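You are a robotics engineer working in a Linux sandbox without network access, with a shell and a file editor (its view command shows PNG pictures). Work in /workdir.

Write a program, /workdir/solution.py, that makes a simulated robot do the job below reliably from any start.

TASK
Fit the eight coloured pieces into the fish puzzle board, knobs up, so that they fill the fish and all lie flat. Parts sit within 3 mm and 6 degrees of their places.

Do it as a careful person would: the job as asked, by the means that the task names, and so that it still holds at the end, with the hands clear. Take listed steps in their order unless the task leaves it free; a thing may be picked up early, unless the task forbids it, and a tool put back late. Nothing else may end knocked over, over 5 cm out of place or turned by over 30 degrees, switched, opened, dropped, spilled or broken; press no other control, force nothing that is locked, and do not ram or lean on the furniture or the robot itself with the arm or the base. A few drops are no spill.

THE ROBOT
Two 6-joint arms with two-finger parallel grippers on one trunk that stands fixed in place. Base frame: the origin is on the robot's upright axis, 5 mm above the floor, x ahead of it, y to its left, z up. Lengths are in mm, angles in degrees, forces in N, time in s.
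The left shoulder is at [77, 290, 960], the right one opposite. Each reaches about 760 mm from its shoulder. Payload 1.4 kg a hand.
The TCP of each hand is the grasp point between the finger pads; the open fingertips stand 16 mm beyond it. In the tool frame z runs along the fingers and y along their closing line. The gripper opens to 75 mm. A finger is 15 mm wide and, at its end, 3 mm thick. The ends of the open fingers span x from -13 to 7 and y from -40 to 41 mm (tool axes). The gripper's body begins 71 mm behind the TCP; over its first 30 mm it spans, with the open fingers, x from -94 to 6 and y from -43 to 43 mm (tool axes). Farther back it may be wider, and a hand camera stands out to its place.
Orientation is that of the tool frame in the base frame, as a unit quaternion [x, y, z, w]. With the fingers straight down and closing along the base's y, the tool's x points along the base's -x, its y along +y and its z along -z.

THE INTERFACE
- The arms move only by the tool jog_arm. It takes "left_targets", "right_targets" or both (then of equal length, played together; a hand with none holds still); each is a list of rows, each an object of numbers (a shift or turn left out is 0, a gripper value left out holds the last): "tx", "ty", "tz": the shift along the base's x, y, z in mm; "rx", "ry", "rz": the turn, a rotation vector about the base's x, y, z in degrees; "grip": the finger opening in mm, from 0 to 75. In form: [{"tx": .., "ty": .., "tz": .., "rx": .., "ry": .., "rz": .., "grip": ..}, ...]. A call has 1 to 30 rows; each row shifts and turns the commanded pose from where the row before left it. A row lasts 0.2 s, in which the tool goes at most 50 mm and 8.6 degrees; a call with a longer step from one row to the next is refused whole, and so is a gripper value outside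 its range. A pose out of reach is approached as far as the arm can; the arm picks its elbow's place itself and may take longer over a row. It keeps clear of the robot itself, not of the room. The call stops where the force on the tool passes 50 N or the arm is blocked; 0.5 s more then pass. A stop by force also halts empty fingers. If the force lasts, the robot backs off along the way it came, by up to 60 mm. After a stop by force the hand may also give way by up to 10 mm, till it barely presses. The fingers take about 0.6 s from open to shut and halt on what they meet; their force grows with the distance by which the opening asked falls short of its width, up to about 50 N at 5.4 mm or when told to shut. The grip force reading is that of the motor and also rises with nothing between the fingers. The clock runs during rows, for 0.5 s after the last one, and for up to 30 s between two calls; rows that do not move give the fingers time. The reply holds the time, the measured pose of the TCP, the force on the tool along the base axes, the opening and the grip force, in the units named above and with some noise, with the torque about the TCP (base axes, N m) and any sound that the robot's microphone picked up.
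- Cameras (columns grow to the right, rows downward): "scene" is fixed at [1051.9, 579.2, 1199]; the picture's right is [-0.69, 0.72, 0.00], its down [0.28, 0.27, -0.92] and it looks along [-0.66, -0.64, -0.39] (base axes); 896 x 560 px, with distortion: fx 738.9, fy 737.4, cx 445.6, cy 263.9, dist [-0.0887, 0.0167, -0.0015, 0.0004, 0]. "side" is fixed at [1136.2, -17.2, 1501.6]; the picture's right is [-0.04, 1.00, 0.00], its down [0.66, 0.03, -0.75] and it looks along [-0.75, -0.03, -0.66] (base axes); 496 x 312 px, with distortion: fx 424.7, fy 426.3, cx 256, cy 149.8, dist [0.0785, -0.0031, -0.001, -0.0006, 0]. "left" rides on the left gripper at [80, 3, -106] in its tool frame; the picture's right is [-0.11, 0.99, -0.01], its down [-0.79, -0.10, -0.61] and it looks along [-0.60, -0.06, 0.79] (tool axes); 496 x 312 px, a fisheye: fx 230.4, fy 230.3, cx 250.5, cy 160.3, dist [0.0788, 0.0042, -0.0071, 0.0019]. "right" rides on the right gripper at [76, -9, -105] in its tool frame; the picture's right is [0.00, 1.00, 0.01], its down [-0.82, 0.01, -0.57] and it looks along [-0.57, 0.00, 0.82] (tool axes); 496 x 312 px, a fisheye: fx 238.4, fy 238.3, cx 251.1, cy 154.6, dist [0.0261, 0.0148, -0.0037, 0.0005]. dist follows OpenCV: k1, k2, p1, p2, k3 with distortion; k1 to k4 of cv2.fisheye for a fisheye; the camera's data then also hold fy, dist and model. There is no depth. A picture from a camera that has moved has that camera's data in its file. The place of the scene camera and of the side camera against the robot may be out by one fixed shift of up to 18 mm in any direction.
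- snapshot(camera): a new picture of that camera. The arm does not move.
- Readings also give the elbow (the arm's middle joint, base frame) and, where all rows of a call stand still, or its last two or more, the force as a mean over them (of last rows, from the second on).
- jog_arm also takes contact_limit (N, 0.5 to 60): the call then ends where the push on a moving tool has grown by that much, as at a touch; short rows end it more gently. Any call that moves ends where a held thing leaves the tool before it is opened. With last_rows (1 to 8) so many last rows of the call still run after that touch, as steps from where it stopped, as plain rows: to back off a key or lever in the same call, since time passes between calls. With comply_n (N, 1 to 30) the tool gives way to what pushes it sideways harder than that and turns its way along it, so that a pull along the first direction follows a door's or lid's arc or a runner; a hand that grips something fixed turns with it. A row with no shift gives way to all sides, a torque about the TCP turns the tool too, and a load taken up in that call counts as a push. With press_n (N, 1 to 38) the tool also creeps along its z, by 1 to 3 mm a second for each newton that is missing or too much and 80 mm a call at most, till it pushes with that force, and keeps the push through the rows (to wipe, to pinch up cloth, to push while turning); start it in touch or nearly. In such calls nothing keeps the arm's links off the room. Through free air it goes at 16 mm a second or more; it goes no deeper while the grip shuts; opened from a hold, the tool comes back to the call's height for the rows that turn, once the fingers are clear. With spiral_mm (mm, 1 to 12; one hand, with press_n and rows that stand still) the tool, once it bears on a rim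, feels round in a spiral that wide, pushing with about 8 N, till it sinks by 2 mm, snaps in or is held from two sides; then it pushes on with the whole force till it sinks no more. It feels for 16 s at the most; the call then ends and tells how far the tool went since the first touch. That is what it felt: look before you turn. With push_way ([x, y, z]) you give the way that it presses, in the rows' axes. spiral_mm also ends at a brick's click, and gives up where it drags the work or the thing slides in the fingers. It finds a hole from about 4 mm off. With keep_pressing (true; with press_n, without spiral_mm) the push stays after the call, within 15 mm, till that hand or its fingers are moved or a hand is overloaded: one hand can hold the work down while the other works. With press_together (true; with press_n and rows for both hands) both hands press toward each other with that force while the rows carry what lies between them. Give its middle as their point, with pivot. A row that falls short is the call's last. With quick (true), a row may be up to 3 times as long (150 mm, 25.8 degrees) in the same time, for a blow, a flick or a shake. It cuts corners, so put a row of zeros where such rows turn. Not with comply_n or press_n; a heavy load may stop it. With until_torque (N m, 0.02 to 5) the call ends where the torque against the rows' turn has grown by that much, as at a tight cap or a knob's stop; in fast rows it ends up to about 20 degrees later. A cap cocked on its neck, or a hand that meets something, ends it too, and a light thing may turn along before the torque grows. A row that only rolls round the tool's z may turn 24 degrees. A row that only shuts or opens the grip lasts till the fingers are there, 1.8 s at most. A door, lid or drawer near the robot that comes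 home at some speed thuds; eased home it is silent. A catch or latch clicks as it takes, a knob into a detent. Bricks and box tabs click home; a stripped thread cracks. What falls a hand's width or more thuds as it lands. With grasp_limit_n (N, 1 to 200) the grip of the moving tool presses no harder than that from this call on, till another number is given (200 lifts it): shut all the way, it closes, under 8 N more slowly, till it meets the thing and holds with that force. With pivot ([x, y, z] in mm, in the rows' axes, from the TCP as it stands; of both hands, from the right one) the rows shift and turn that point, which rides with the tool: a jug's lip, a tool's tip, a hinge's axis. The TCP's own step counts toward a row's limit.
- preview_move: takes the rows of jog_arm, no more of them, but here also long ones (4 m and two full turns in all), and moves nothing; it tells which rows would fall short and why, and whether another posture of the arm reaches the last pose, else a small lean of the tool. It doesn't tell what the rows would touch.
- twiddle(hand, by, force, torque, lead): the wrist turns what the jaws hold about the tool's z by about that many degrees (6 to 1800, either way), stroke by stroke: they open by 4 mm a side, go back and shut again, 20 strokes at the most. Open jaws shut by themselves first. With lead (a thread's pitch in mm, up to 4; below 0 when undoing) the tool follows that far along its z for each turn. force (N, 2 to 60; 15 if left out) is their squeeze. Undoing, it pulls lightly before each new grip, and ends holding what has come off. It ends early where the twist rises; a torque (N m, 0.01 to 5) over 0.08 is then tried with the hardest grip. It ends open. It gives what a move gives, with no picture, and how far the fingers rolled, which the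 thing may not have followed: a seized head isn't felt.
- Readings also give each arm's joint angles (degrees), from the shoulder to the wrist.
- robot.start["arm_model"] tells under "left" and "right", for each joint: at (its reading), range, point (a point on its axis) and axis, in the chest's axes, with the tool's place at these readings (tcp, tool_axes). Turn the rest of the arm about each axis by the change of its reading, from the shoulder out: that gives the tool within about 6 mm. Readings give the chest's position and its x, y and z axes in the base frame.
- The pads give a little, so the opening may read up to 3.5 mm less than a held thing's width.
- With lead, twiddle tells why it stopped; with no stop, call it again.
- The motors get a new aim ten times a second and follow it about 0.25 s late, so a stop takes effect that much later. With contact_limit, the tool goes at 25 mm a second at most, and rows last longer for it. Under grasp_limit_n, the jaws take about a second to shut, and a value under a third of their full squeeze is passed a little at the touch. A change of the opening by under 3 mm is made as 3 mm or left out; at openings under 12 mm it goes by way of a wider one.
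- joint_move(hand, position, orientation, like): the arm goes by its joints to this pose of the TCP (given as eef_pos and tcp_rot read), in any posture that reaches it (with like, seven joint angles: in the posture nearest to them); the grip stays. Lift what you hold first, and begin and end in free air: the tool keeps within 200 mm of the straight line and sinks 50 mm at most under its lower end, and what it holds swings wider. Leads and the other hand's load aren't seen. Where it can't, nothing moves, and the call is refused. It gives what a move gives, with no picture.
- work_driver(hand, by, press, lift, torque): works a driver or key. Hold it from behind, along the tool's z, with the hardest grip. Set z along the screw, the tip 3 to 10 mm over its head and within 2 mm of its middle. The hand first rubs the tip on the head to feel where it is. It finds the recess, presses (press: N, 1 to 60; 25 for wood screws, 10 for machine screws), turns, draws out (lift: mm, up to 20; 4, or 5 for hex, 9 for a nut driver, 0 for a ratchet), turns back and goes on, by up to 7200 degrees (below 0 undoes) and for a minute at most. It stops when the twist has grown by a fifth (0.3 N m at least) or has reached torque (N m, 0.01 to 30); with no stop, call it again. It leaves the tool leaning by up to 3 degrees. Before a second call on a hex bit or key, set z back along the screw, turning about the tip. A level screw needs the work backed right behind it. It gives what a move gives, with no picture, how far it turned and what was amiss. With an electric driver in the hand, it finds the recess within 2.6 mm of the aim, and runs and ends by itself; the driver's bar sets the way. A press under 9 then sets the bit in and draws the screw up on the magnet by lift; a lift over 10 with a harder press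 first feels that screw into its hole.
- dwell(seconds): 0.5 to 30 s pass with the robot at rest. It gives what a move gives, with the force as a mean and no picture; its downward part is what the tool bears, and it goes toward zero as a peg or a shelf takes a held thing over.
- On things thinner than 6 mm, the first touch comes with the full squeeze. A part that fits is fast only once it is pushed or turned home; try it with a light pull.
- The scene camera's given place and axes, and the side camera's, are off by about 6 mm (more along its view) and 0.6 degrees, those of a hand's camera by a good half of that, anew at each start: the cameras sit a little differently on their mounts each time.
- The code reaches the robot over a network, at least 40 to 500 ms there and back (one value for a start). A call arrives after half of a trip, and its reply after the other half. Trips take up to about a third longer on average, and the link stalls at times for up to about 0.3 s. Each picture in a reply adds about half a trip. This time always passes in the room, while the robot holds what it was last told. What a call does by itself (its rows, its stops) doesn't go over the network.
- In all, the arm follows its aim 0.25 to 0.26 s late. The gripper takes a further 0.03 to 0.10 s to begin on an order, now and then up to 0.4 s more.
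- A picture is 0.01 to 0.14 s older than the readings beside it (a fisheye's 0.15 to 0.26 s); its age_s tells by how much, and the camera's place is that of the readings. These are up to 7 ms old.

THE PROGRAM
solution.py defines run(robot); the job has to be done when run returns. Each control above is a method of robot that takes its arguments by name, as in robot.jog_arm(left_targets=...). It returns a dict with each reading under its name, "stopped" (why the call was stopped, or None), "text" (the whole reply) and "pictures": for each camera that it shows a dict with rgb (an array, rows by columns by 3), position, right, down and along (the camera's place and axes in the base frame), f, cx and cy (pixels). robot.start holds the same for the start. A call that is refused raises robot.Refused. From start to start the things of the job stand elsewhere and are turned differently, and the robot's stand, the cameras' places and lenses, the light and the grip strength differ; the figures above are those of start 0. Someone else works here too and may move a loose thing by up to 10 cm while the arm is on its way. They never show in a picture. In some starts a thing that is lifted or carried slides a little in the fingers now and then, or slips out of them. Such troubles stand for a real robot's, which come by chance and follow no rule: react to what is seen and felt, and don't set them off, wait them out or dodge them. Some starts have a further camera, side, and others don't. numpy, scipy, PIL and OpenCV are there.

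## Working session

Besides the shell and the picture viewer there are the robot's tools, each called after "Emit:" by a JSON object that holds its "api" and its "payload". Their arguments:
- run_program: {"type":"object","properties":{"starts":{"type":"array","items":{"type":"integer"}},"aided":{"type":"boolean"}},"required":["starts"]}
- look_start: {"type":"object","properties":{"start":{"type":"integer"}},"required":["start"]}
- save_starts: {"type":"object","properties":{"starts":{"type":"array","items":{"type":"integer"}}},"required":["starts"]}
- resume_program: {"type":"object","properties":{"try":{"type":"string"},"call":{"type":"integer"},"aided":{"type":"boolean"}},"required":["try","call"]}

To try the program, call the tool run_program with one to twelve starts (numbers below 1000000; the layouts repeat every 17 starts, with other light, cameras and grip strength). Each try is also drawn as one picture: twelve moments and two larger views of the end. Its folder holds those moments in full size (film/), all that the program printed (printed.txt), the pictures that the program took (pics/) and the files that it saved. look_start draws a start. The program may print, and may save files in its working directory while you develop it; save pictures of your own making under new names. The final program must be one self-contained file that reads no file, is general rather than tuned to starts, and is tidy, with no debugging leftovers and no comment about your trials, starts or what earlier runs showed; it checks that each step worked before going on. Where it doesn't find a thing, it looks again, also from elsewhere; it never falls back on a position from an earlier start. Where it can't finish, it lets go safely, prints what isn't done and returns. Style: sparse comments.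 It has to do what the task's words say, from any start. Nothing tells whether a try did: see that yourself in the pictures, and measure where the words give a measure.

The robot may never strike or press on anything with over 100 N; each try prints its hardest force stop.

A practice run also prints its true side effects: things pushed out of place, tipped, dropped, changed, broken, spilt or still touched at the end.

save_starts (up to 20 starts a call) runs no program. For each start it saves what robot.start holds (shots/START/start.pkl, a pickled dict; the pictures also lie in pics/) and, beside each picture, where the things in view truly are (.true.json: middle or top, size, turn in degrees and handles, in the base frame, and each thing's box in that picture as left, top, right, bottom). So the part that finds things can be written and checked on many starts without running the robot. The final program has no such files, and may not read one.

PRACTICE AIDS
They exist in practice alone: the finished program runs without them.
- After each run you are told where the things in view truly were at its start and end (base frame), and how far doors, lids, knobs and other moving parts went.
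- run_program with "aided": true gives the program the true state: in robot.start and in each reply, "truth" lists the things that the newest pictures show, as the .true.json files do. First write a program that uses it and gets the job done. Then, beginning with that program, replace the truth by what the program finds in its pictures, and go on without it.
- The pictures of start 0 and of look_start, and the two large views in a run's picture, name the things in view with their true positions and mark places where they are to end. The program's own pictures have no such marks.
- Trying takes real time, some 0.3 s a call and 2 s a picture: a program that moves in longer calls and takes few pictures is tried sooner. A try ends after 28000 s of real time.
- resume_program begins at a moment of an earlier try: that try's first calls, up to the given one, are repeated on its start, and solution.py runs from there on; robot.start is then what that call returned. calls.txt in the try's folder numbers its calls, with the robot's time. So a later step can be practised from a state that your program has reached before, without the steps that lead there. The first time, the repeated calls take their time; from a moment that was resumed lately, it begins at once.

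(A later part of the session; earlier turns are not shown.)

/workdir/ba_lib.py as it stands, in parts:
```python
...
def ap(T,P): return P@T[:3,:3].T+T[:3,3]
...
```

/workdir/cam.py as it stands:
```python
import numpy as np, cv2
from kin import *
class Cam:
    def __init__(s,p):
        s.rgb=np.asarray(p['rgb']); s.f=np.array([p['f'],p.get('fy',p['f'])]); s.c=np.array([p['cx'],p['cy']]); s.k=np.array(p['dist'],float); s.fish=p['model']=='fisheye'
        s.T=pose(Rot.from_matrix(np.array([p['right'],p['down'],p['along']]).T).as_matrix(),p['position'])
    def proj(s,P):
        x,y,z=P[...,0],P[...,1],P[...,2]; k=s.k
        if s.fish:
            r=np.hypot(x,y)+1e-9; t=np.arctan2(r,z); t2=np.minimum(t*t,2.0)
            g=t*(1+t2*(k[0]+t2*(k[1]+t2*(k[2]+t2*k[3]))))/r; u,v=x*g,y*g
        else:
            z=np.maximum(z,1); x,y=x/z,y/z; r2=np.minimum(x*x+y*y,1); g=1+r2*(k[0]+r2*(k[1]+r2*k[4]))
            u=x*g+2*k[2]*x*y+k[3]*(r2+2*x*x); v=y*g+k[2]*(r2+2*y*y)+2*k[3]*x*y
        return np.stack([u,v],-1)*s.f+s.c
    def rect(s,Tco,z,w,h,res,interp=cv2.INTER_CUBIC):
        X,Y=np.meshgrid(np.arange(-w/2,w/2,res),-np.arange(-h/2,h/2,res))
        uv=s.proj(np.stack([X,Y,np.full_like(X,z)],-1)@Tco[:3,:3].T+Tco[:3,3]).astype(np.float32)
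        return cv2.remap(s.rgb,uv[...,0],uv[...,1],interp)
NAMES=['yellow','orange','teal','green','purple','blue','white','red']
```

View /workdir/my/b.png

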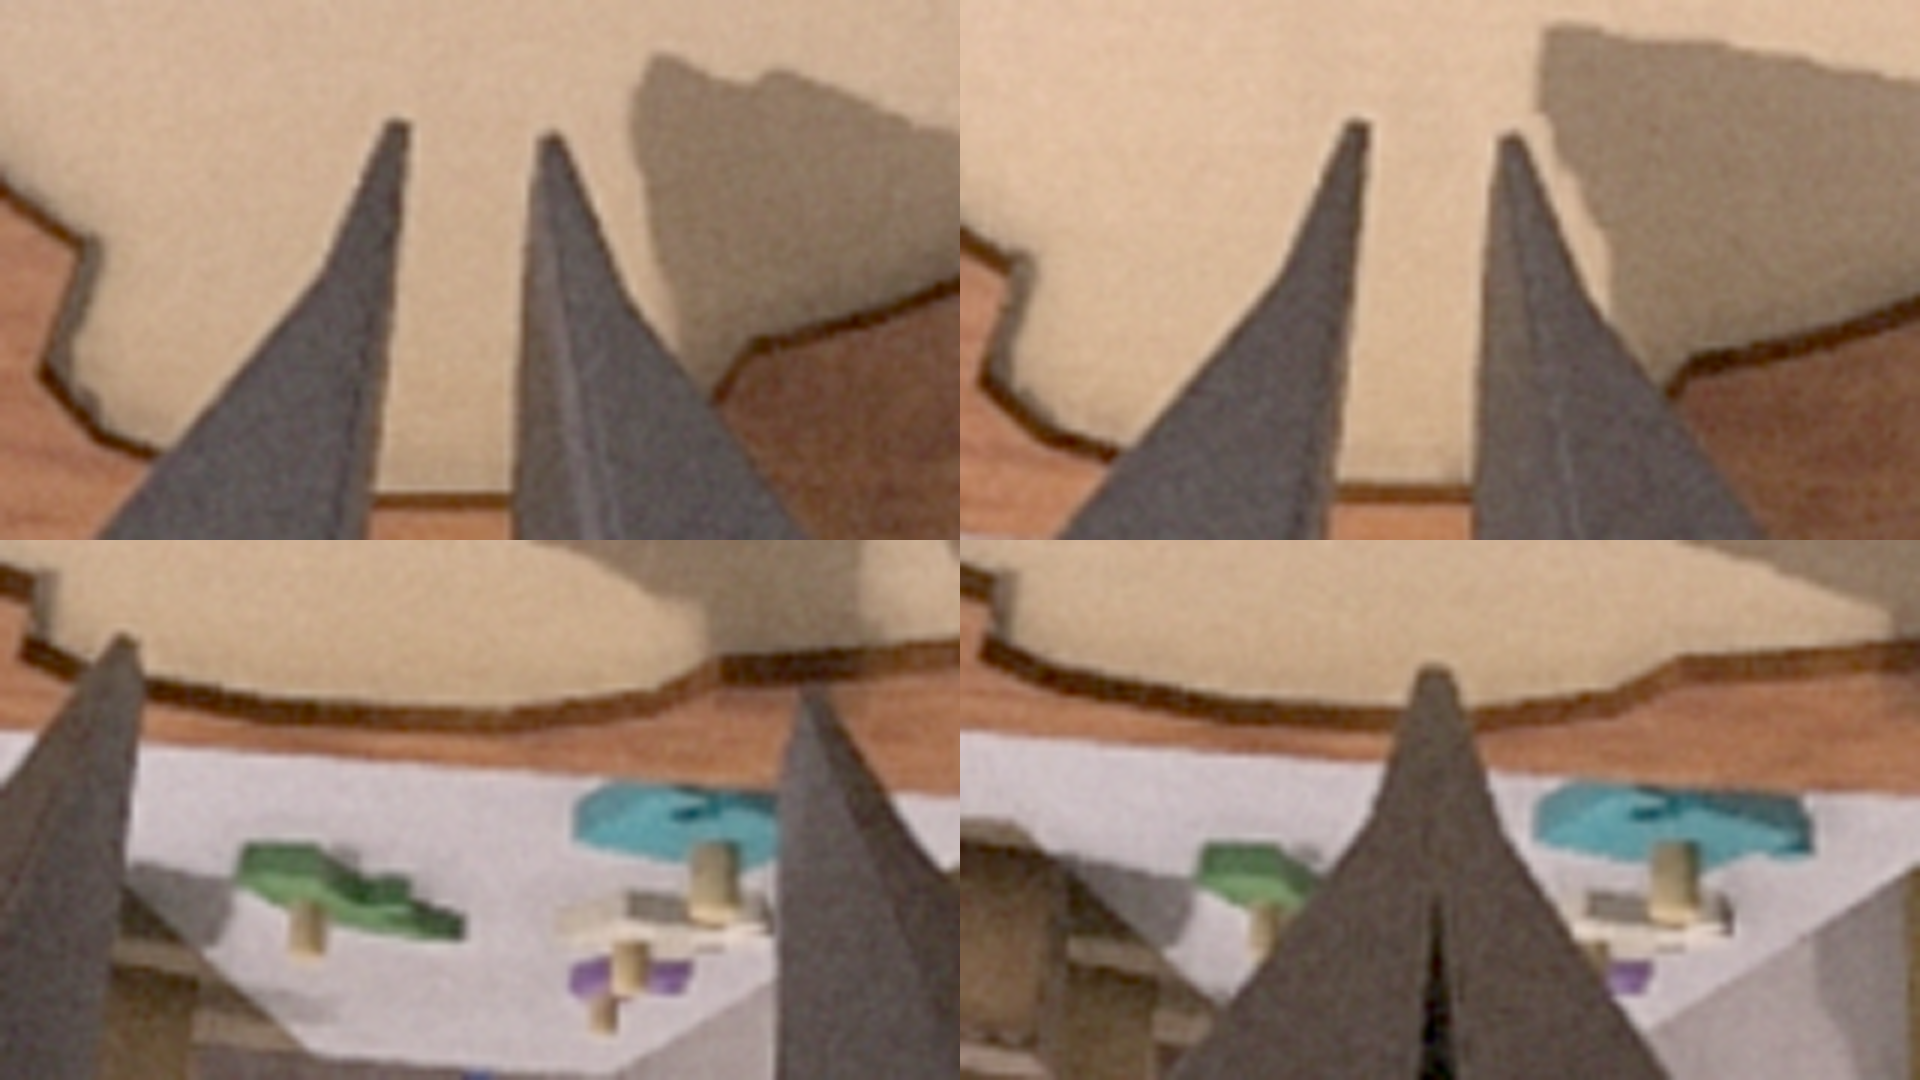

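```bash
cd /workdir && sed -n 15,24p ba.py | cut -c1-240; cat > mk_outline.py <<'EOF'
from ba_lib import *
import textwrap
M,x,placed=pickle.load(open('asm.pkl','rb'))
def simp(P,tol=0.16):
    n=len(P); keep=list(range(n))
    def span(a,b): return P[[(a+i)%n for i in range((b-a)%n+1)]]
    while True:
        e=[]
        for j in range(len(keep)):
            S=span(keep[j-1],keep[(j+1)%len(keep)]); t=S[-1]-S[0]; t/=np.linalg.norm(t)
            e.append(np.abs((S-S[0])@[t[1],-t[0]]).max())
        j=np.argmin(e)
        if e[j]>tol: break
        keep.pop(j)
    return P[keep]
out=''
for n in ['yellow','teal','white','orange','blue','red','green','purple']:
    A=M[n]['poly'];B=placed[n]; a=A-A.mean(0);b=B-B.mean(0); U,S,Vt=np.linalg.svd(b.T@a); R=U@Vt; k=R@(M[n]['knob']-A.mean(0))+B.mean(0)
    P=simp(B); s=' '.join('%d,%d'%tuple(np.round(p*10)) for p in np.r_[[k],P])
    out+='    "%s": """\n%s""",\n'%(n,textwrap.fill(s,108,initial_indent=' '*8,subsequent_indent=' '*8,break_on_hyphens=False))
print(out); open('outline_pieces.txt','w').write(out)
for n in('recess','board'):
    s=' '.join('%d,%d'%tuple(np.round(p*10)) for p in simp(M[n]['poly'])); s=textwrap.fill(s,108,initial_indent=' '*4,subsequent_indent=' '*4,break_on_hyphens=False); open(f'outline_{n}.txt','w').write(s)
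M,views,OB=pickle.load(open('ba2.pkl','rb'))
print(views[0].keys(), views[0]['keys'], list(OB)[:3])
# colours in the saved starts
import json,glob
C={n:[] for n in NAMES}
for v in views:
    if v['score']<.8: continue
    ks=v['keys'] if isinstance(v['keys'],dict) else {k[1]:k for k in v['keys']}
    for n,k in ks.items():
        if n=='board': continue
        P=M[n]['poly']*.75; Pc=ap(v['T']@OB[k],np.c_[P,np.full(len(P),10.6)]); uv=v['cam'].proj(Pc).round().astype(int)
        ok=(uv>=0).all(1)&(uv<[496,312]).all(1)&(np.linalg.norm(Pc,axis=1)<400); uv=uv[ok]; uv=uv[v['mask'][uv[:,1],uv[:,0]]==0]
        if len(uv)>.8*len(P): C[n].append(np.median(v['cam'].rgb[uv[:,1],uv[:,0]],0))
for n in NAMES:
    h=cv2.cvtColor(np.float32([C[n]])/255,cv2.COLOR_RGB2HSV)[0]; h[:,0]=(h[:,0]+40)%360-40
    print(n,len(h),*[np.percentile(h[:,i],[0,2,50,98,100]).round(2 if i else 0) for i in range(3)])
EOF
python mk_outline.py | tail -12
```

```text
    I=[];Jc=[];X=[];D=[];W=[];N=0;who=[]
    for i,v in enumerate(views):
        cam=v['cam']; img=cv2.GaussianBlur(cam.rgb.astype(np.float32),(0,0),0.5); objs={n:v['T']@OB[k] for n,k in v['keys'].items()}
        for s in visible(L,cam,objs,v['mask']):
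            lp=L[s['loop']]; idx=s['idx']; d,g=measure(img,s['uv'],s['nv'],R); G=jac(cam,s['Pc'],s['nv']); Go=G@objs[s['name']][:3,:3]; n=len(idx); rows=N+np.arange(n); N+=n
            a,b=[cv2.remap(img,(s['uv']+s['nv']*(d+o)[:,None]).astype(np.float32)[None],None,cv2.INTER_LINEAR)[0] for o in(-2,2)]
            ct=(((a-b)/(a+b+1))*(a-b)**2).sum(1)/(((a-b)**2).sum(1)+1); bk=(v['run'],v['hand']); d=d-bias.get(bk,0)*ct
            def put(c,x): I.append(rows); Jc.append(np.broadcast_to(c,n)); X.append(x)
            put(off[bk],ct)
            for k,x in enumerate(np.c_[G,np.cross(s['Pc'],G)].T): put(off[i]+k,x)
        170,-623 -315,-657 -97,-786 221,-776 417,-638 437,-542 358,-384 260,-430 114,-476 36,-493 28,-439
        45,-395 27,-355 -14,-338 -53,-353 -64,-370 -75,-401 -38,-462 -28,-507 -190,-523 -352,-523 -389,-519""",

dict_keys(['run', 'tag', 'hand', 'cam', 'mask', 'T', 'score', 'keys', 'q', 'qc', 'Tt', 'sc', 'z0']) {'board': ('005_start13', 'board', 437.0, -128.0, -81.0), 'yellow': ('005_start13', 'yellow', 269.0, -149.0, -58.0), 'teal': ('005_start13', 'teal', 404.0, 302.0, -47.0), 'white': ('005_start13', 'white', 292.0, -450.0, 15.0), 'orange': ('005_start13', 'orange', 330.0, 106.0, 73.0), 'blue': ('005_start13', 'blue', 483.0, -359.0, -129.0), 'red': ('005_start13', 'red', 274.0, 289.0, 74.0), 'green': ('005_start13', 'green', 386.0, 168.0, 2.0), 'purple': ('005_start13', 'purple', 331.0, -358.0, -59.0)} [('005_start13', 'board', 437.0, -128.0, -81.0), ('005_start13', 'yellow', 269.0, -149.0, -58.0), ('005_start13', 'teal', 404.0, 302.0, -47.0)]
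yellow 69 [32. 34. 41. 46. 47.] [0.5  0.52 0.7  0.83 0.84] [0.35 0.37 0.73 0.86 0.92]
orange 96 [12. 13. 24. 29. 29.] [0.5  0.51 0.74 0.85 0.87] [0.3  0.4  0.68 0.86 0.91]
teal 69 [149. 154. 169. 186. 187.] [0.27 0.28 0.46 0.61 0.62] [0.2  0.23 0.44 0.63 0.64]
green 99 [ 87.  88. 102. 110. 110.] [0.14 0.2  0.41 0.54 0.59] [0.17 0.18 0.4  0.65 0.67]
purple 81 [-37. -36. 282. 311. 318.] [0.12 0.15 0.3  0.42 0.44] [0.27 0.27 0.43 0.67 0.75]
blue 98 [184. 201. 226. 234. 247.] [0.18 0.26 0.48 0.55 0.61] [0.23 0.32 0.57 0.71 0.72]
white 67 [23. 24. 39. 53. 55.] [0.15 0.16 0.22 0.3  0.34] [0.36 0.38 0.74 0.93 1.  ]
red 85 [-4. -2.  7. 18. 24.] [0.4  0.43 0.69 0.82 0.84] [0.22 0.25 0.54 0.67 0.72]
```

```bash
mkdir -p /workdir/src && cd /workdir && python - <<'EOF'
p=open('outline_pieces.txt').read(); r=open('outline_recess.txt').read(); b=open('outline_board.txt').read()
open('src/p0.py','w').write('''"""Fits the eight knobbed pieces into the fish puzzle board.

The board and the pieces are found by fitting their outlines to the hand cameras' pictures. Views of the
board calibrate the arms. Each piece is taken by its knob, put down on the way if one grasp cannot bring
it home, and steered into its place by sight.
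"""
import cv2
import numpy as np
from scipy.ndimage import map_coordinates
from scipy.optimize import least_squares, minimize
from scipy.spatial.transform import Rotation

# The assembled puzzle at nominal size, in tenths of a mm. A piece's first point is its knob.
PIECES = {
'''+p+'''}
RECESS = """
'''+r+'''"""
RIM = """
'''+b+'''"""
''')
EOF
cat > src/p1.py <<'EOF'
BOARD = "board"
BOARD_TOP, FLOOR, THICKNESS, KNOB_TOP, KNOB_RADIUS = 21.47, 16.0, 10.58, 29.0, 6.45

# Hue, its tolerance, and the least and greatest saturation of a piece's top.
COLOURS = {
    "yellow": (45, 24, 0.3, 1), "teal": (175, 50, 0.1, 1), "white": (40, 180, 0, 0.42),
    "orange": (18, 28, 0.25, 1), "blue": (220, 55, 0.08, 1), "red": (0, 32, 0.22, 1),
    "green": (108, 50, 0.08, 1), "purple": (285, 60, 0.06, 1),
}

JOINTS = [0, 1, 3, 4, 5, 6]
FINGERTIP = np.array([6.0, 1.3, 16.0])
TABLE_GUESS = 750.0


class Trouble(Exception):
    """A step did not work out."""


def pose(turn=(0, 0, 0), at=(0, 0, 0)):
    """A rigid transform from a rotation vector and a shift."""
    T = np.eye(4)
    T[:3, :3] = cv2.Rodrigues(np.array(turn, float))[0]
    T[:3, 3] = at
    return T


def shift(x=0.0, y=0.0, z=0.0):
    return pose(at=(x, y, z))


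def flat(x, y, z, yaw):
    return pose((0, 0, yaw), (x, y, z))


def tool_pose(at, yaw, lean):
    """Fingers down, leaning away from the hand's camera by lean; angles in degrees."""
    return flat(*at, np.radians(yaw)) @ pose((0, np.radians(180 - lean), 0))


def twist(d):
    return pose(d[3:], d[:3])


def untwist(T):
    return np.r_[T[:3, 3], Rotation.from_matrix(T[:3, :3]).as_rotvec()]


def difference(A, B):
    """The shift and the turn, in the base's axes, that lead from pose B to pose A."""
    return np.r_[A[:3, 3] - B[:3, 3], Rotation.from_matrix(A[:3, :3] @ B[:3, :3].T).as_rotvec()]


def apply(T, points):
    return points @ np.swapaxes(T[..., :3, :3], -1, -2) + T[..., None, :3, 3]


def yaw_of(T):
    return np.arctan2(T[1, 0], T[0, 0])


def tilt_of(T):
    return np.degrees(np.arccos(np.clip(T[2, 2], -1, 1)))


def length(v):
    return np.linalg.norm(v, axis=-1)


def lookup(grid, at):
    """The nearest cell of a picture or map; at is (column, row)."""
    cell = np.clip(np.rint(at).astype(int), 0, np.array(grid.shape[1::-1]) - 1)
    return grid[cell[..., 1], cell[..., 0]]


def disc(radius):
    return cv2.getStructuringElement(cv2.MORPH_ELLIPSE, (2 * radius + 1, 2 * radius + 1))


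inv = np.linalg.inv


class Shape:
    """A part as a prism: samples of its upper and lower edges, and the distance from its outline.

    A piece's frame lies in its underside below the knob, the board's in the middle of its underside.
    """

    CELL = 0.2

    def __init__(self, name, scale):
        def parse(text):
            return np.array([p.split(",") for p in text.split()], float) * scale / 10

        if name == BOARD:
            self.top, self.knob_top = BOARD_TOP * scale, None
            loops = [(parse(RIM), 0.0, 3.0), (parse(RECESS), FLOOR * scale, 1.5)]
        else:
            corners = parse(PIECES[name])
            self.top, self.knob_top = THICKNESS * scale, KNOB_TOP * scale
            self.home = shift(*corners[0], FLOOR * scale)
            loops = [(corners[1:] - corners[0], 0.0, 1.3)]
        self.knob_radius = KNOB_RADIUS * scale
        self.corners = loops[0][0]
        self.radius = length(self.corners).max()

        lower, along = [], []
        for corners, z, step in loops:
            for a, b in zip(corners, np.roll(corners, -1, 0)):
                count = max(1, int((length(b - a) - 1.6) / step) + 1)
                way = (b - a) / length(b - a)
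                lower += [(*((a + b) / 2 + way * step * (i - (count - 1) / 2)), z) for i in range(count)]
                along += [(*way, 0.0)] * count
        self.lower = np.array(lower)
        self.upper = self.lower * [1, 1, 0] + [0, 0, self.top]
        self.along = np.array(along)

        self.origin = self.corners.min(0) - 10
        solid = np.zeros(((self.corners.max(0) + 10 - self.origin) / self.CELL).astype(int)[::-1], np.uint8)
        cv2.fillPoly(solid, [np.rint((c - self.origin) / self.CELL).astype(np.int32) for c, _, _ in loops], 1)
        outside, inside = (cv2.distanceTransform(m, cv2.DIST_L2, 5) for m in (1 - solid, solid))
        self.field = (outside - inside + solid) * self.CELL
        grid = np.mgrid[-40:41:3, -40:41:3].reshape(2, -1).T
        grid = grid[(self.distance(grid) < -3) & (length(grid) > self.knob_radius + 3)]
        self.face = np.c_[grid, np.full(len(grid), self.top)]

    def distance(self, xy):
        return lookup(self.field, (xy - self.origin) / self.CELL)

    def smooth_distance(self, xy):
        return map_coordinates(self.field, ((xy - self.origin) / self.CELL).T[::-1], float, 1, "nearest")

    def hides(self, points, eye, margin):
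        """Which points the part hides from the eye; all in its own frame."""
        slope = (eye - points)[:, :2] / np.maximum((eye - points)[:, 2:], 1)
        xy, z = points[:, :2], points[:, 2]
        rise = np.linspace(np.maximum(-z, 0), self.top - z, 6)[..., None]
        hidden = (z < self.top - 0.7) & (self.distance(xy + slope * rise).min(0) < margin)
        if self.knob_top:
            nearest = -(xy * slope).sum(1) / ((slope**2).sum(1) + 1e-9)
            rise = np.clip(nearest, np.maximum(self.top - z, 0), self.knob_top - z)
            hidden |= (z < self.knob_top) & (length(xy + slope * rise[:, None]) < self.knob_radius + 2.5)
        return hidden


def edge_directions(image, noise):
    """Edges as vectors of their doubled direction, of length 1 where they stand out from the noise."""
    gx, gy = (cv2.Sobel(image, cv2.CV_32F, *d) / 8 for d in ((1, 0), (0, 1)))
    field = np.dstack([(gy * gy - gx * gx).sum(2), -2 * (gx * gy).sum(2)])
    return (field / (length(field)[..., None] + noise**2)).astype(np.float32)


def doubled(v):
    return np.c_[v[:, 0] ** 2 - v[:, 1] ** 2, 2 * v[:, 0] * v[:, 1]]


def camera_pose(picture):
    axes = np.array([picture[k] for k in ("right", "down", "along")]).T
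    return pose(Rotation.from_matrix(axes).as_rotvec(), picture["position"])


class View:
    """A picture with its camera."""

    def __init__(self, picture):
        self.rgb = np.asarray(picture["rgb"], np.uint8)
        self.image = cv2.GaussianBlur(self.rgb.astype(np.float32), (0, 0), 0.55)
        self.focal = np.array([picture["f"], picture.get("fy", picture["f"])])
        self.centre = np.array([picture["cx"], picture["cy"]])
        self.dist = np.array(picture.get("dist", np.zeros(5)), float)
        self.fisheye = picture.get("model") == "fisheye"
        self.pose = camera_pose(picture)
        self.blind = cv2.dilate(cv2.erode((self.image.max(2) < 10).astype(np.uint8), disc(5)), disc(9))
        cv2.rectangle(self.blind, (0, 0), (self.blind.shape[1] - 1, self.blind.shape[0] - 1), 1, 6)
        self.noise = 1.0 + 1.2 * np.median(length(np.diff(self.image, axis=0))[self.blind[1:] == 0])

    def project(self, points):
        """Pixels of points in the camera's frame."""
        x, y, z = np.moveaxis(points, -1, 0)
        k = self.dist
        if self.fisheye:
            r = np.hypot(x, y) + 1e-9
            angle = np.arctan2(r, z)
            gain = angle * np.polyval([*k[3::-1], 1], np.minimum(angle**2, 2)) / r
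            u, v = x * gain, y * gain
        else:
            x, y = x / np.maximum(z, 1), y / np.maximum(z, 1)
            r2 = np.minimum(x * x + y * y, 1)
            gain = 1 + r2 * (k[0] + r2 * (k[1] + r2 * k[4]))
            u = x * gain + 2 * k[2] * x * y + k[3] * (r2 + 2 * x * x)
            v = y * gain + 2 * k[3] * x * y + k[2] * (r2 + 2 * y * y)
        return np.stack([u, v], -1) * self.focal + self.centre

    def pixels(self, points):
        return self.project(apply(inv(self.pose), points))

    def sample(self, uv, method=cv2.INTER_LINEAR):
        return cv2.remap(self.image, uv.astype(np.float32), None, method, borderMode=cv2.BORDER_REPLICATE)

    def cover_gripper(self, mount, opening):
        tip = [(7, 0, 16), (7, 3, 16), (0, 0, 16), (0, 3, 16)]
        root = [(4, 0, -70), (-12, 32, -55), (-10, 32, -72), (-80, 0, -65), (-80, 32, -65)]
        finger = np.array(tip + root) + [0, opening / 2, 0]
        body = np.array([(x, y, z) for x in (-94, 6) for y in (-50, 50) for z in (-71, -140)])
        cover = np.zeros_like(self.blind)
        for corners in finger, finger * [1, -1, 1], body:
            filled = np.linspace(corners[:, None], corners[None], 5).reshape(-1, 3)
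            uv = np.rint(self.project(apply(inv(mount), filled))).astype(np.int32)
            cv2.fillConvexPoly(cover, cv2.convexHull(uv), 1)
        self.blind |= cv2.dilate(cover, disc(5))

    def has_colour(self, name, shape, place):
        uv = self.pixels(apply(place, shape.face))
        uv = uv[lookup(self.blind, uv) == 0]
        if len(uv) < 10:
            return False
        colour = np.median(lookup(self.image, uv), 0)
        hue, saturation, _ = cv2.cvtColor(colour[None, None] / 255, cv2.COLOR_RGB2HSV)[0, 0]
        usual, tolerance, low, high = COLOURS[name]
        return abs((hue - usual + 180) % 360 - 180) <= tolerance and low <= saturation <= high

    def search(self, shape, guess, reach, turn, cell, count):
        """Likely poses of a part within reach (mm) and turn (degrees) of a guess, with their ratings."""
        half, span = int(shape.radius / cell) + 2, int(reach / cell) + 1
        steps = np.arange(-half - span, half + span + 1) * cell
        plane = np.dstack([*np.meshgrid(steps, steps), np.full((len(steps),) * 2, shape.top)])
        uv = self.pixels(apply(guess, plane))
        edges = edge_directions(cv2.GaussianBlur(self.sample(uv), (0, 0), 0.6), self.noise)
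        edges = cv2.GaussianBlur(edges * (lookup(self.blind, uv) == 0)[..., None], (0, 0), 0.8)
        found = []
        for yaw in np.radians(np.linspace(-turn, turn, 2 * int(np.radians(turn) * half / 2.5) + 3)):
            spin = flat(0, 0, 0, yaw)
            column, row = np.rint(apply(spin, shape.upper)[:, :2] / cell + half).astype(int).T
            template = np.zeros((2 * half + 1, 2 * half + 1, 2), np.float32)
            np.add.at(template, (row, column), doubled(apply(spin, shape.along)) / len(row))
            _, rating, _, at = cv2.minMaxLoc(cv2.matchTemplate(edges, template, cv2.TM_CCORR))
            found.append((rating, guess @ flat(*(np.array(at) - span) * cell, 0, yaw)))
        best = []
        for rating, place in sorted(found, key=lambda f: -f[0]):
            apart = all(length(apply(place - other, shape.upper)).max() > 4 * cell for _, other in best)
            if apart and len(best) < count:
                best.append((rating, place))
        return best

    def visible_edges(self, shapes, places, name):
        """The edge samples of a part that show clearly, with their directions; places are in the camera's frame."""
        shape, n = shapes[name], len(shapes[name].upper)
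        own, along = np.r_[shape.upper, shape.lower], np.r_[shape.along, shape.along]
        points = apply(places[name], own)
        uv = self.project(points)
        way = self.project(apply(places[name], shape.upper + 0.1 * shape.along)) - uv[:n]
        side = ((uv[n:] - uv[:n]) * way[:, ::-1] * [-1, 1]).sum(1) / (length(way) + 1e-9)
        keep = np.r_[(side < 0.2) | (side > 3.2), side > 3.2] & (lookup(self.blind, uv) == 0)
        keep = np.flatnonzero(keep & (points[:, 2] > 0.45 * length(points)))
        for other, place in places.items():
            back = inv(place)
            keep = keep[~shapes[other].hides(apply(back, points[keep]), back[:3, 3], -0.7 if other == name else 2)]
        return own[keep], along[keep]

    def nearest_edges(self, uv, way, reach):
        """How far the picture's edges lie beside the expected ones, in pixels, and how clear they are."""
        normal = way[:, ::-1] * [-1, 1]
        steps = np.arange(-reach - 2, reach + 2.1, 0.5)
        across = uv[:, None] + normal[:, None] * steps[:, None]
        lines = [self.sample(across + i * way[:, None], cv2.INTER_CUBIC) for i in (-1, 0, 1)]
        profile = sum(lines) / 3
        slope = 2 * length(np.gradient(profile, axis=1))
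        peak = (slope >= np.roll(slope, 1, 1)) & (slope > np.roll(slope, -1, 1)) & (np.abs(steps) <= reach)
        peak &= slope > length(lines[2] - lines[0])
        merit = peak * np.sqrt(slope) * np.exp(-0.8 * (steps / reach) ** 2)
        i, k = np.arange(len(uv)), np.clip(merit.argmax(1), 4, len(steps) - 5)
        before, at, after = slope[i, k - 1], slope[i, k], slope[i, k + 1]
        offset = steps[k] + np.clip(0.25 * (before - after) / np.minimum(before - 2 * at + after, -1e-6), -1, 1)
        # Blur moves an edge towards its darker side.
        a, b = profile[i, k - 4], profile[i, k + 4]
        contrast = ((a - b) ** 3 / (a + b + 20)).sum(1) / (((a - b) ** 2).sum(1) + 1)
        return offset - 0.2 * contrast, peak[i, k] * at / self.noise

    def fit(self, shapes, places, doubts, camera_doubt, reaches, held=None):
        """Fits the camera's pose and the parts' places to the picture's edges.

        Doubts are standard deviations of twists, each in its own frame. A held part rides with the camera.
        Returns the camera's pose, the places, and the share of each part's expected edges that was found.
        """
        names = list(places)
        start = {name: inv(self.pose) @ places[name] for name in names}
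        prior = 1 / np.concatenate([camera_doubt] + [doubts[name] for name in names]) ** 2
        state = np.zeros((len(names) + 1, 6))
        now, shares = dict(start), dict.fromkeys(names, 0.0)
        for number, reach in enumerate(reaches):
            if number % 2 == 0:
                edges = {name: self.visible_edges(shapes, now, name) for name in names}
            terms = []
            for slot, name in enumerate(names, 1):
                own, along = edges[name]
                if len(own) < 30:
                    shares[name] = 0.0
                    continue
                points = apply(now[name], own)
                uv = self.project(points)
                flow = (self.project(points[:, None] + 0.01 * np.eye(3)) - uv[:, None]) * 100
                way = np.einsum("nij,ni->nj", flow, along @ now[name][:3, :3].T)
                density = np.minimum(length(way), 1.5) / 1.5
                way /= length(way)[:, None]
                offset, clarity = self.nearest_edges(uv, way, reach)
                pull = np.einsum("nij,nj->ni", flow, way[:, ::-1] * [-1, 1])
                own_pull = pull @ now[name][:3, :3]
                rows = np.c_[np.c_[pull, np.cross(points, pull)] * (name != held), own_pull, np.cross(own, own_pull)]
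                terms.append((name, np.r_[0:6, 6 * slot : 6 * slot + 6], rows, offset, clarity, density))
            step = np.zeros(state.size)
            for spread in np.array([0.8, 0.5, 0.3, 0.2, 0.2]) * reach:
                normal, pulls = np.diag(prior), -prior * state.ravel()
                for name, columns, rows, offset, clarity, density in terms:
                    miss = offset - rows @ step[columns]
                    weighted = rows.T * 4 * density * np.minimum(clarity / 2, 1) ** 2 / (1 + (miss / spread) ** 2)
                    normal[np.ix_(columns, columns)] += weighted @ rows
                    pulls[columns] += weighted @ offset
                    shares[name] = np.average((np.abs(miss) < 0.8) & (clarity > 1), weights=density)
                step = np.linalg.solve(normal, pulls)
            state += step.reshape(-1, 6)
            for name, own_twist in zip(names, state[1:]):
                now[name] = twist(state[0] * (name != held)) @ start[name] @ twist(own_twist)
        camera = self.pose @ inv(twist(state[0]))
        return camera, {name: camera @ now[name] for name in names}, shares


def doubt(across, up, tilt, turn):
    return np.array([across, across, up, *np.radians([tilt, tilt, turn])])


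FIXED = doubt(0.001, 0.001, 0.001, 0.001)
LYING = doubt(5, 0.02, 0.02, 10)
FREE = doubt(20, 20, 10, 20)
EOF
cat > src/p2.py <<'EOF'


class Arm:
    """One arm: its kinematics, its calibration and its moves. Poses are true ones, joint angles as read."""

    def __init__(self, robot, hand):
        self.robot, self.hand = robot, hand
        self.side = 1 if hand == "left" else -1
        start = robot.start
        model, chest, axes = start["arm_model"][hand], start["chest position"], np.array(start["chest axes"])
        self.rest = np.radians(model["at"])[JOINTS]
        self.limits = np.radians(model["range"])[JOINTS]
        self.pivots = (np.array(model["point"]) @ axes + chest)[JOINTS]
        self.axes = (np.array(model["axis"]) @ axes)[JOINTS]
        self.axes /= length(self.axes)[:, None]
        turn = Rotation.from_matrix((np.array(model["tool_axes"]) @ axes).T).as_rotvec()
        self.rest_tool = pose(turn, np.array(model["tcp"]) @ axes + chest)
        self.read(start)
        self.aim = self.q
        self.given_mount = inv(self.forward(self.q)) @ camera_pose(start["pictures"][hand])
        self.set_errors(np.zeros(13))

    def set_errors(self, errors):
        """Joint offsets, the twist of the camera on its bracket, and the sag of the wrist."""
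        self.errors = errors
        self.mount = self.given_mount @ twist(errors[6:12])
        self.drift = np.eye(4)

    def offsets(self, q):
        return self.errors[:6] + self.errors[12] * np.sin(q[..., 1:4].sum(-1))[..., None] * np.eye(6)[3]

    def chain(self, q):
        T, pivots, axes = np.eye(4), [], []
        for pivot, axis, angle in zip(self.pivots, self.axes, q - self.rest):
            pivots.append(T[:3, :3] @ pivot + T[:3, 3])
            axes.append(T[:3, :3] @ axis)
            T = T @ pose(axis * angle)
            T[:3, 3] = pivots[-1] - T[:3, :3] @ pivot
        return T @ self.rest_tool, np.array(pivots), np.array(axes)

    def forward(self, q):
        return self.chain(q)[0]

    def jacobian(self, q):
        T, pivots, axes = self.chain(q)
        return np.r_[np.cross(axes, T[:3, 3] - pivots).T, axes.T]

    def inverse(self, T):
        """Joint angles for one pose or an array of them, and the degrees left to the nearest limit."""
        tool, pivots, _ = self.chain(np.zeros(6))
        base, wrist = pivots[0], np.array([pivots[5, 0], pivots[0, 1], pivots[5, 2]])
        upper, fore, link = ((b - a) @ [1j, 0, 1] for a, b in zip(pivots[1:4], [*pivots[2:4], wrist]))
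        x, y, z = np.moveaxis(apply(T @ inv(tool), wrist[None])[..., 0, :] - base, -1, 0)
        swing = np.arctan2(y, x)
        c, s = np.cos(swing)[..., None], np.sin(swing)[..., None]
        ahead, across = c * T[..., 0, :3] + s * T[..., 1, :3], c * T[..., 1, :3] - s * T[..., 0, :3]
        pitch = np.arctan2(ahead[..., 2], T[..., 2, 2]) % (2 * np.pi)
        # In the arm's plane a point is a complex number: up + 1j * ahead.
        span = z + 1j * np.hypot(x, y) - (pivots[1] - base) @ [1j, 0, 1] - link * np.exp(1j * pitch)
        cosine = (abs(span) ** 2 - abs(upper) ** 2 - abs(fore) ** 2) / (2 * abs(upper * fore))
        elbow = np.arccos(np.clip(cosine, -1, 1)) - np.angle(fore / upper)
        shoulder = np.angle(span / (upper + fore * np.exp(1j * elbow)))
        tip = np.pi / 2 + self.side * np.arcsin(np.clip(across[..., 2], -1, 1))
        roll = -self.side * np.arctan2(across[..., 0], across[..., 1])
        q = np.stack([-self.side * swing, shoulder, elbow, pitch - shoulder - elbow, tip, roll], -1)
        q = q - self.offsets(q)
        slack = np.minimum(q - self.limits[:, 0], self.limits[:, 1] - q).min(-1)
        return q, np.degrees(np.minimum(slack, q[..., 2] + np.angle(fore / upper) - np.radians(10)))

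    def tool(self, q=None):
        q = self.q if q is None else q
        return self.drift @ self.forward(q + self.offsets(q))

    def read(self, reply):
        q = np.radians(reply[self.hand + "_joint angles"])[JOINTS]
        J = self.jacobian(q)[:3]
        miss = np.array(reply[self.hand + "_eef_pos"]) - self.forward(q)[:3, 3]
        self.q = q + J.T @ np.linalg.solve(J @ J.T + 2e4 * np.eye(3), miss)
        self.opening = reply[self.hand + "_grip_width"]

    def settle_aim(self, q):
        """Gives the arm an aim that is known, which it isn't at the start and after a stop."""
        T = self.forward(q)
        self.read(self.robot.joint_move(
            hand=self.hand, position=T[:3, 3].tolist(), orientation=Rotation.from_matrix(T[:3, :3]).as_quat().tolist(),
            like=np.insert(np.degrees(q), 2, 0).tolist()))
        self.aim = q

    def play(self, path, grip=None):
        """Runs through joint angles, one row each."""
        for first in range(0, len(path), 30):
            part = path[first : first + 30]
            poses = [self.forward(q) for q in (self.aim, *part)]
            steps = [difference(b, a) * np.repeat([1, 180 / np.pi], 3) for a, b in zip(poses, poses[1:])]
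            rows = [dict(zip(("tx", "ty", "tz", "rx", "ry", "rz"), step.tolist())) for step in steps]
            if grip is not None:
                rows[0]["grip"] = float(grip)
            reply = self.robot.jog_arm(**{self.hand + "_targets": rows})
            self.read(reply)
            self.aim = part[-1]
            if reply["stopped"] or "out of reach" in reply["text"]:
                self.aim = self.q
                raise Trouble(f"the {self.hand} arm stopped: {reply['stopped'] or 'out of reach'}")

    def joints_for(self, T):
        q, slack = self.inverse(inv(self.drift) @ T)
        if slack < 3.2:
            raise Trouble(f"out of the {self.hand} arm's reach")
        return q

    def paced(self, points, stride):
        """Rows along a polyline of joint angles, eased at both ends; stride is the longest row in mm."""
        points = np.array([self.aim, *points])
        steps = [self.jacobian((a + b) / 2) @ (b - a) for a, b in zip(points, points[1:])]
        effort = np.cumsum([0] + [max(length(s[:3]) / stride, length(s[3:]) / np.radians(7), 1e-6) for s in steps])
        eased = effort[-1] * (1 - np.cos(np.linspace(0, np.pi, int(1.6 * effort[-1]) + 3)[1:])) / 2
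        return np.array([np.interp(eased, effort, joint) for joint in points.T]).T

    def route(self, target, height):
        """Poses that rise to a height, swing round the shoulder and come down on the target."""
        ends = []
        for T in self.tool(self.aim), target:
            x, y, z = T[:3, 3] - self.pivots[0] * [1, 1, 0]
            angles = Rotation.from_matrix((flat(0, 0, 0, -np.arctan2(y, x)) @ T @ pose((0, np.pi, 0)))[:3, :3])
            ends.append(np.array([np.arctan2(y, x), np.hypot(x, y), z, *angles.as_euler("ZYX")]))
        raised = [np.r_[end[:2], max(end[2], height), end[3:]] for end in ends]
        legs = np.linspace(ends[0], raised[0], 4), np.linspace(*raised, 16), np.linspace(raised[1], ends[1], 4)
        return np.array([
            flat(*self.pivots[0, :2], 0, swing)
            @ pose(Rotation.from_euler("ZYX", angles).as_rotvec(), (out, 0, z)) @ pose((0, np.pi, 0))
            for leg in legs for swing, out, z, *angles in leg[1:]])

    def follow(self, poses, stride=40, grip=None):
        self.play(self.paced([self.joints_for(T) for T in poses], stride), grip)

    def grip(self, opening):
        self.play([self.aim], opening)

    def look(self):
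        view = View(self.robot.snapshot(camera=self.hand)["pictures"][self.hand])
        view.arm, view.q, view.pose = self, self.q, self.tool() @ self.mount
        view.cover_gripper(self.mount, self.opening)
        return view
EOF
cat > build.py <<'EOF'
import sys,glob,re
src=''.join(open(f).read() for f in sorted(glob.glob('/workdir/src/p*.py')))
open('/workdir/main.py','w').write(src)
if len(sys.argv)>1 and sys.argv[1]=='final':
    open('/workdir/solution.py','w').write(''.join(l for l in src.splitlines(True) if '#DEV' not in l))
elif len(sys.argv)>1 and sys.argv[1]=='dev':
    open('/workdir/solution.py','w').write(src+'''
import sys; sys.path.append('/workdir')
import rec
run=rec.wrap(run,globals())
''')
EOF
cat > rec.py <<'EOF'
import pickle,time,cv2,traceback,numpy as np
np.set_printoptions(suppress=True,precision=2,linewidth=220)
cv2.setNumThreads(1)
class Rec:
    def __init__(s,robot):
        s._r=robot; s.start=robot.start; s.Refused=robot.Refused; s.f=open('calls.pkl','wb'); s.n=0; pickle.dump(('start',{},robot.start),s.f); s.clock=0
    def __getattr__(s,name):
        def call(**kw):
            s.n+=1
            try: r=getattr(s._r,name)(**kw)
            except s.Refused as e: pickle.dump((name,kw,'REFUSED '+str(e)),s.f); raise
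            s.clock=r.get('clock',s.clock); s.last=r if 'clock' in r and 'left_force' in r else s.__dict__.get('last')
            pickle.dump((name,kw,r),s.f); s.f.flush(); return r
        return call
def wrap(run,G):
    def go(robot):
        R=Rec(robot); f=open('trace.txt','w'); fv=open('views.pkl','wb'); t0=time.time()
        G['trace']=lambda *a: print(f'[{R.n}]',*a,file=f,flush=True)
        G['keep']=lambda **k: (pickle.dump(dict(n=R.n,**k),fv),fv.flush())
        try: run(R)
        except Exception: traceback.print_exc(file=f); print(traceback.format_exc()[-700:])
        finally: f.close(); print('calls',R.n,'clock',R.clock,'real',round(time.time()-t0),'cpu',round(time.process_time()))
    return go
def load(p):
    out=[]
    with open(p,'rb') as f:
        while True:
            try: out.append(pickle.load(f))
            except Exception: return out
EOF
python build.py && cat > t2.py <<'EOF'
from main import *
import pickle,json,time,types
np.set_printoptions(suppress=True,precision=2,linewidth=200)
st=pickle.load(open('shots/0/start.pkl','rb'))
for h in('left','right'):
    a=Arm(types.SimpleNamespace(start=st),h)
    for i in range(3):
        q=a.q+np.random.uniform(-.5,.5,6); T=a.forward(q); print(np.degrees(a.inverse(T)[0]-q),difference(a.forward(a.inverse(T)[0]),T)[:3])
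for z in(880,930,965,1000):
  for lean in(-15,-5,5,15):
    print(z,lean,[int(a.inverse(tool_pose((60+r,-300,z),0,lean))[1]) for r in range(180,540,30)])
S={n:Shape(n,1) for n in [BOARD,*PIECES]}
t0=time.time()
for i in range(34):
    st=pickle.load(open(f'shots/{i}/start.pkl','rb')); tr=json.load(open(f'shots/{i}/pics/000_scene.true.json'))
    tr=tr if isinstance(tr,list) else tr['things']; b=[t for t in tr if 'board' in t['name']][0]; out=[]
    for c in('scene','left','right'):
        v=View(st['pictures'][c])
        if c!='scene': a=Arm(types.SimpleNamespace(start=st),c); v.cover_gripper(a.mount,75)
        best=(0,)
        for r,P in v.search(S[BOARD],shift(450,-100,750),300,180,5,3):
            cam,pl,sh=v.fit(S,{BOARD:P},{BOARD:FREE*3},FIXED,(10,10,8,6,4,3,2))
            if sh[BOARD]>best[0]: best=(sh[BOARD],r,length(P[:2,3]-b['centre'][:2]))
        out.append(np.array(best))
    print(i,*out)
print(time.time()-t0)
EOF
python t2.py
```

```text
[-0.02 -0.   -0.    0.    0.    0.  ] [0.07 0.1  0.03]
[-0.02  0.   -0.    0.   -0.    0.01] [0.07 0.06 0.01]
[-0.02 -0.   -0.   -0.    0.    0.  ] [0.   0.14 0.02]
[ 0.02 -0.01 -0.01  0.02 -0.   -0.01] [-0.09  0.05  0.09]
[ 0.02  0.01 -0.02  0.02  0.01 -0.01] [0.06 0.02 0.08]
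[ 0.02 -0.   -0.02  0.02  0.   -0.01] [-0.04  0.14  0.09]
880 -15 [25, 23, 21, 18, 15, 10, 5, -2, -18, -17, -17, -16]
880 -5 [32, 31, 30, 29, 26, 23, 19, 14, 7, -10, -10, -10]
880 5 [37, 40, 40, 39, 38, 36, 33, 29, 25, 18, 7, -10]
880 15 [30, 35, 41, 47, 49, 48, 46, 44, 41, 37, 31, 20]
930 -15 [13, 12, 10, 8, 5, 0, -5, -17, -23, -22, -21, -21]
930 -5 [19, 20, 19, 18, 16, 13, 9, 3, -6, -15, -14, -13]
930 5 [26, 27, 28, 28, 27, 25, 22, 19, 14, 6, -10, -10]
930 15 [32, 35, 37, 38, 38, 37, 36, 33, 30, 26, 20, -9]
965 -15 [5, 4, 3, 0, -2, -7, -14, -28, -27, -26, -25, -24]
965 -5 [11, 12, 11, 10, 8, 5, 0, -5, -20, -19, -17, -16]
965 5 [18, 19, 20, 20, 19, 17, 14, 10, 5, -11, -10, -10]
965 15 [24, 27, 29, 30, 30, 29, 28, 26, 22, 17, 9, -10]
1000 -15 [-2, -3, -4, -7, -10, -16, -29, -32, -30, -29, -28, -26]
1000 -5 [3, 4, 3, 2, 0, -3, -8, -20, -23, -22, -20, -19]
1000 5 [10, 11, 12, 12, 11, 9, 6, 1, -7, -15, -13, -12]
1000 15 [16, 19, 21, 22, 22, 21, 20, 17, 13, 7, -10, -10]
0 [ 0.95  0.6  12.04] [ 0.94  0.28 47.43] [0.93 0.46 8.94]
1 [ 0.94  0.38 10.44] [ 0.98  0.5  26.63] [ 0.96  0.32 15.13]
2 [ 0.89  0.47 20.62] [0.95 0.52 6.71] [ 0.94  0.37 13.04]
3 [ 0.84  0.76 38.95] [ 0.88  0.3  31.26] [0.89 0.44 4.12]
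4 [0.82 0.73 7.81] [ 0.87  0.3  55.73] [ 0.9  0.5 18.6]
5 [ 0.92  0.46 17.12] [ 0.93  0.31 16.97] [ 0.91  0.56 72.99]
6 [ 0.9   0.47 11.18] [ 0.96  0.75 16.12] [ 0.98  0.61 10.  ]
7 [ 0.9   0.45 25.08] [ 0.9   0.52 54.49] [ 0.64  0.41 62.24]
8 [ 0.89  0.67 24.33] [ 0.89  0.28 34.89] [ 0.97  0.49 12.53]
9 [ 0.94  0.5  29.15] [ 0.97  0.63 38.21] [0.92 0.41 9.49]
10 [0.88 0.63 9.22] [ 0.64  0.35 34.93] [ 0.66  0.48 30.08]
11 [ 0.85  0.5  29.41] [ 0.84  0.4  38.6 ] [ 0.97  0.52 25.  ]
12 [ 0.87  0.51 30.46] [ 0.34  0.27 28.16] [ 0.94  0.3  12.37]
13 [ 0.85  0.57 21.4 ] [0.96 0.41 2.83] [ 0.93  0.38 19.7 ]
14 [ 0.93  0.42 39.2 ] [0.94 0.42 9.85] [ 0.97  0.52 15.56]
15 [ 0.94  0.73 37.54] [ 0.51  0.38 51.66] [ 0.85  0.47 17.  ]
16 [ 0.94  0.68 23.32] [ 0.84  0.51 51.22] [ 0.95  0.34 45.49]
17 [0.87 0.48 8.94] [ 0.43  0.32 61.4 ] [ 0.73  0.31 36.12]
18 [ 0.92  0.53 15.3 ] [ 0.81  0.71 55.71] [ 0.9   0.36 10.44]
19 [ 0.92  0.41 26.93] [ 0.95  0.49 22.36] [0.95 0.38 4.47]
20 [ 0.92  0.76 39.01] [ 0.96  0.35 19.42] [ 0.92  0.53 12.53]
21 [ 0.96  0.51 27.86] [ 0.96  0.48 35.51] [ 0.96  0.65 10.05]
22 [ 0.91  0.42 25.94] [ 0.88  0.45 22.2 ] [ 0.9   0.4  21.63]
23 [ 0.86  0.72 25.5 ] [ 0.89  0.58 13.04] [ 0.95  0.5  19.1 ]
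24 [0.95 0.46 8.  ] [ 0.89  0.61 43.86] [0.93 0.4  2.  ]
25 [ 0.9   0.55 28.32] [ 0.9   0.36 42.45] [ 0.94  0.4  17.09]
26 [ 0.87  0.67 13.6 ] [ 0.87  0.59 23.02] [ 0.49  0.31 20.62]
27 [ 0.5   0.57 35.78] [ 0.52  0.42 52.15] [ 0.69  0.44 21.1 ]
28 [ 0.93  0.49 22.47] [ 0.94  0.63 27.66] [ 0.95  0.56 25.3 ]
29 [0.85 0.57 8.54] [ 0.6   0.31 18.11] [0.84 0.33 7.62]
30 [ 0.88  0.49 18.25] [ 0.95  0.61 17.26] [ 0.97  0.57 18.38]
31 [ 0.92  0.42 22.63] [0.96 0.61 4.12] [ 0.88  0.41 23.71]
32 [ 0.87  0.73 30.07] [ 0.88  0.5  37.54] [ 0.93  0.29 17.  ]
33 [ 0.88  0.51 27.  ] [ 0.93  0.35 30.15] [ 0.91  0.32 44.82]
32.207926988601685
```

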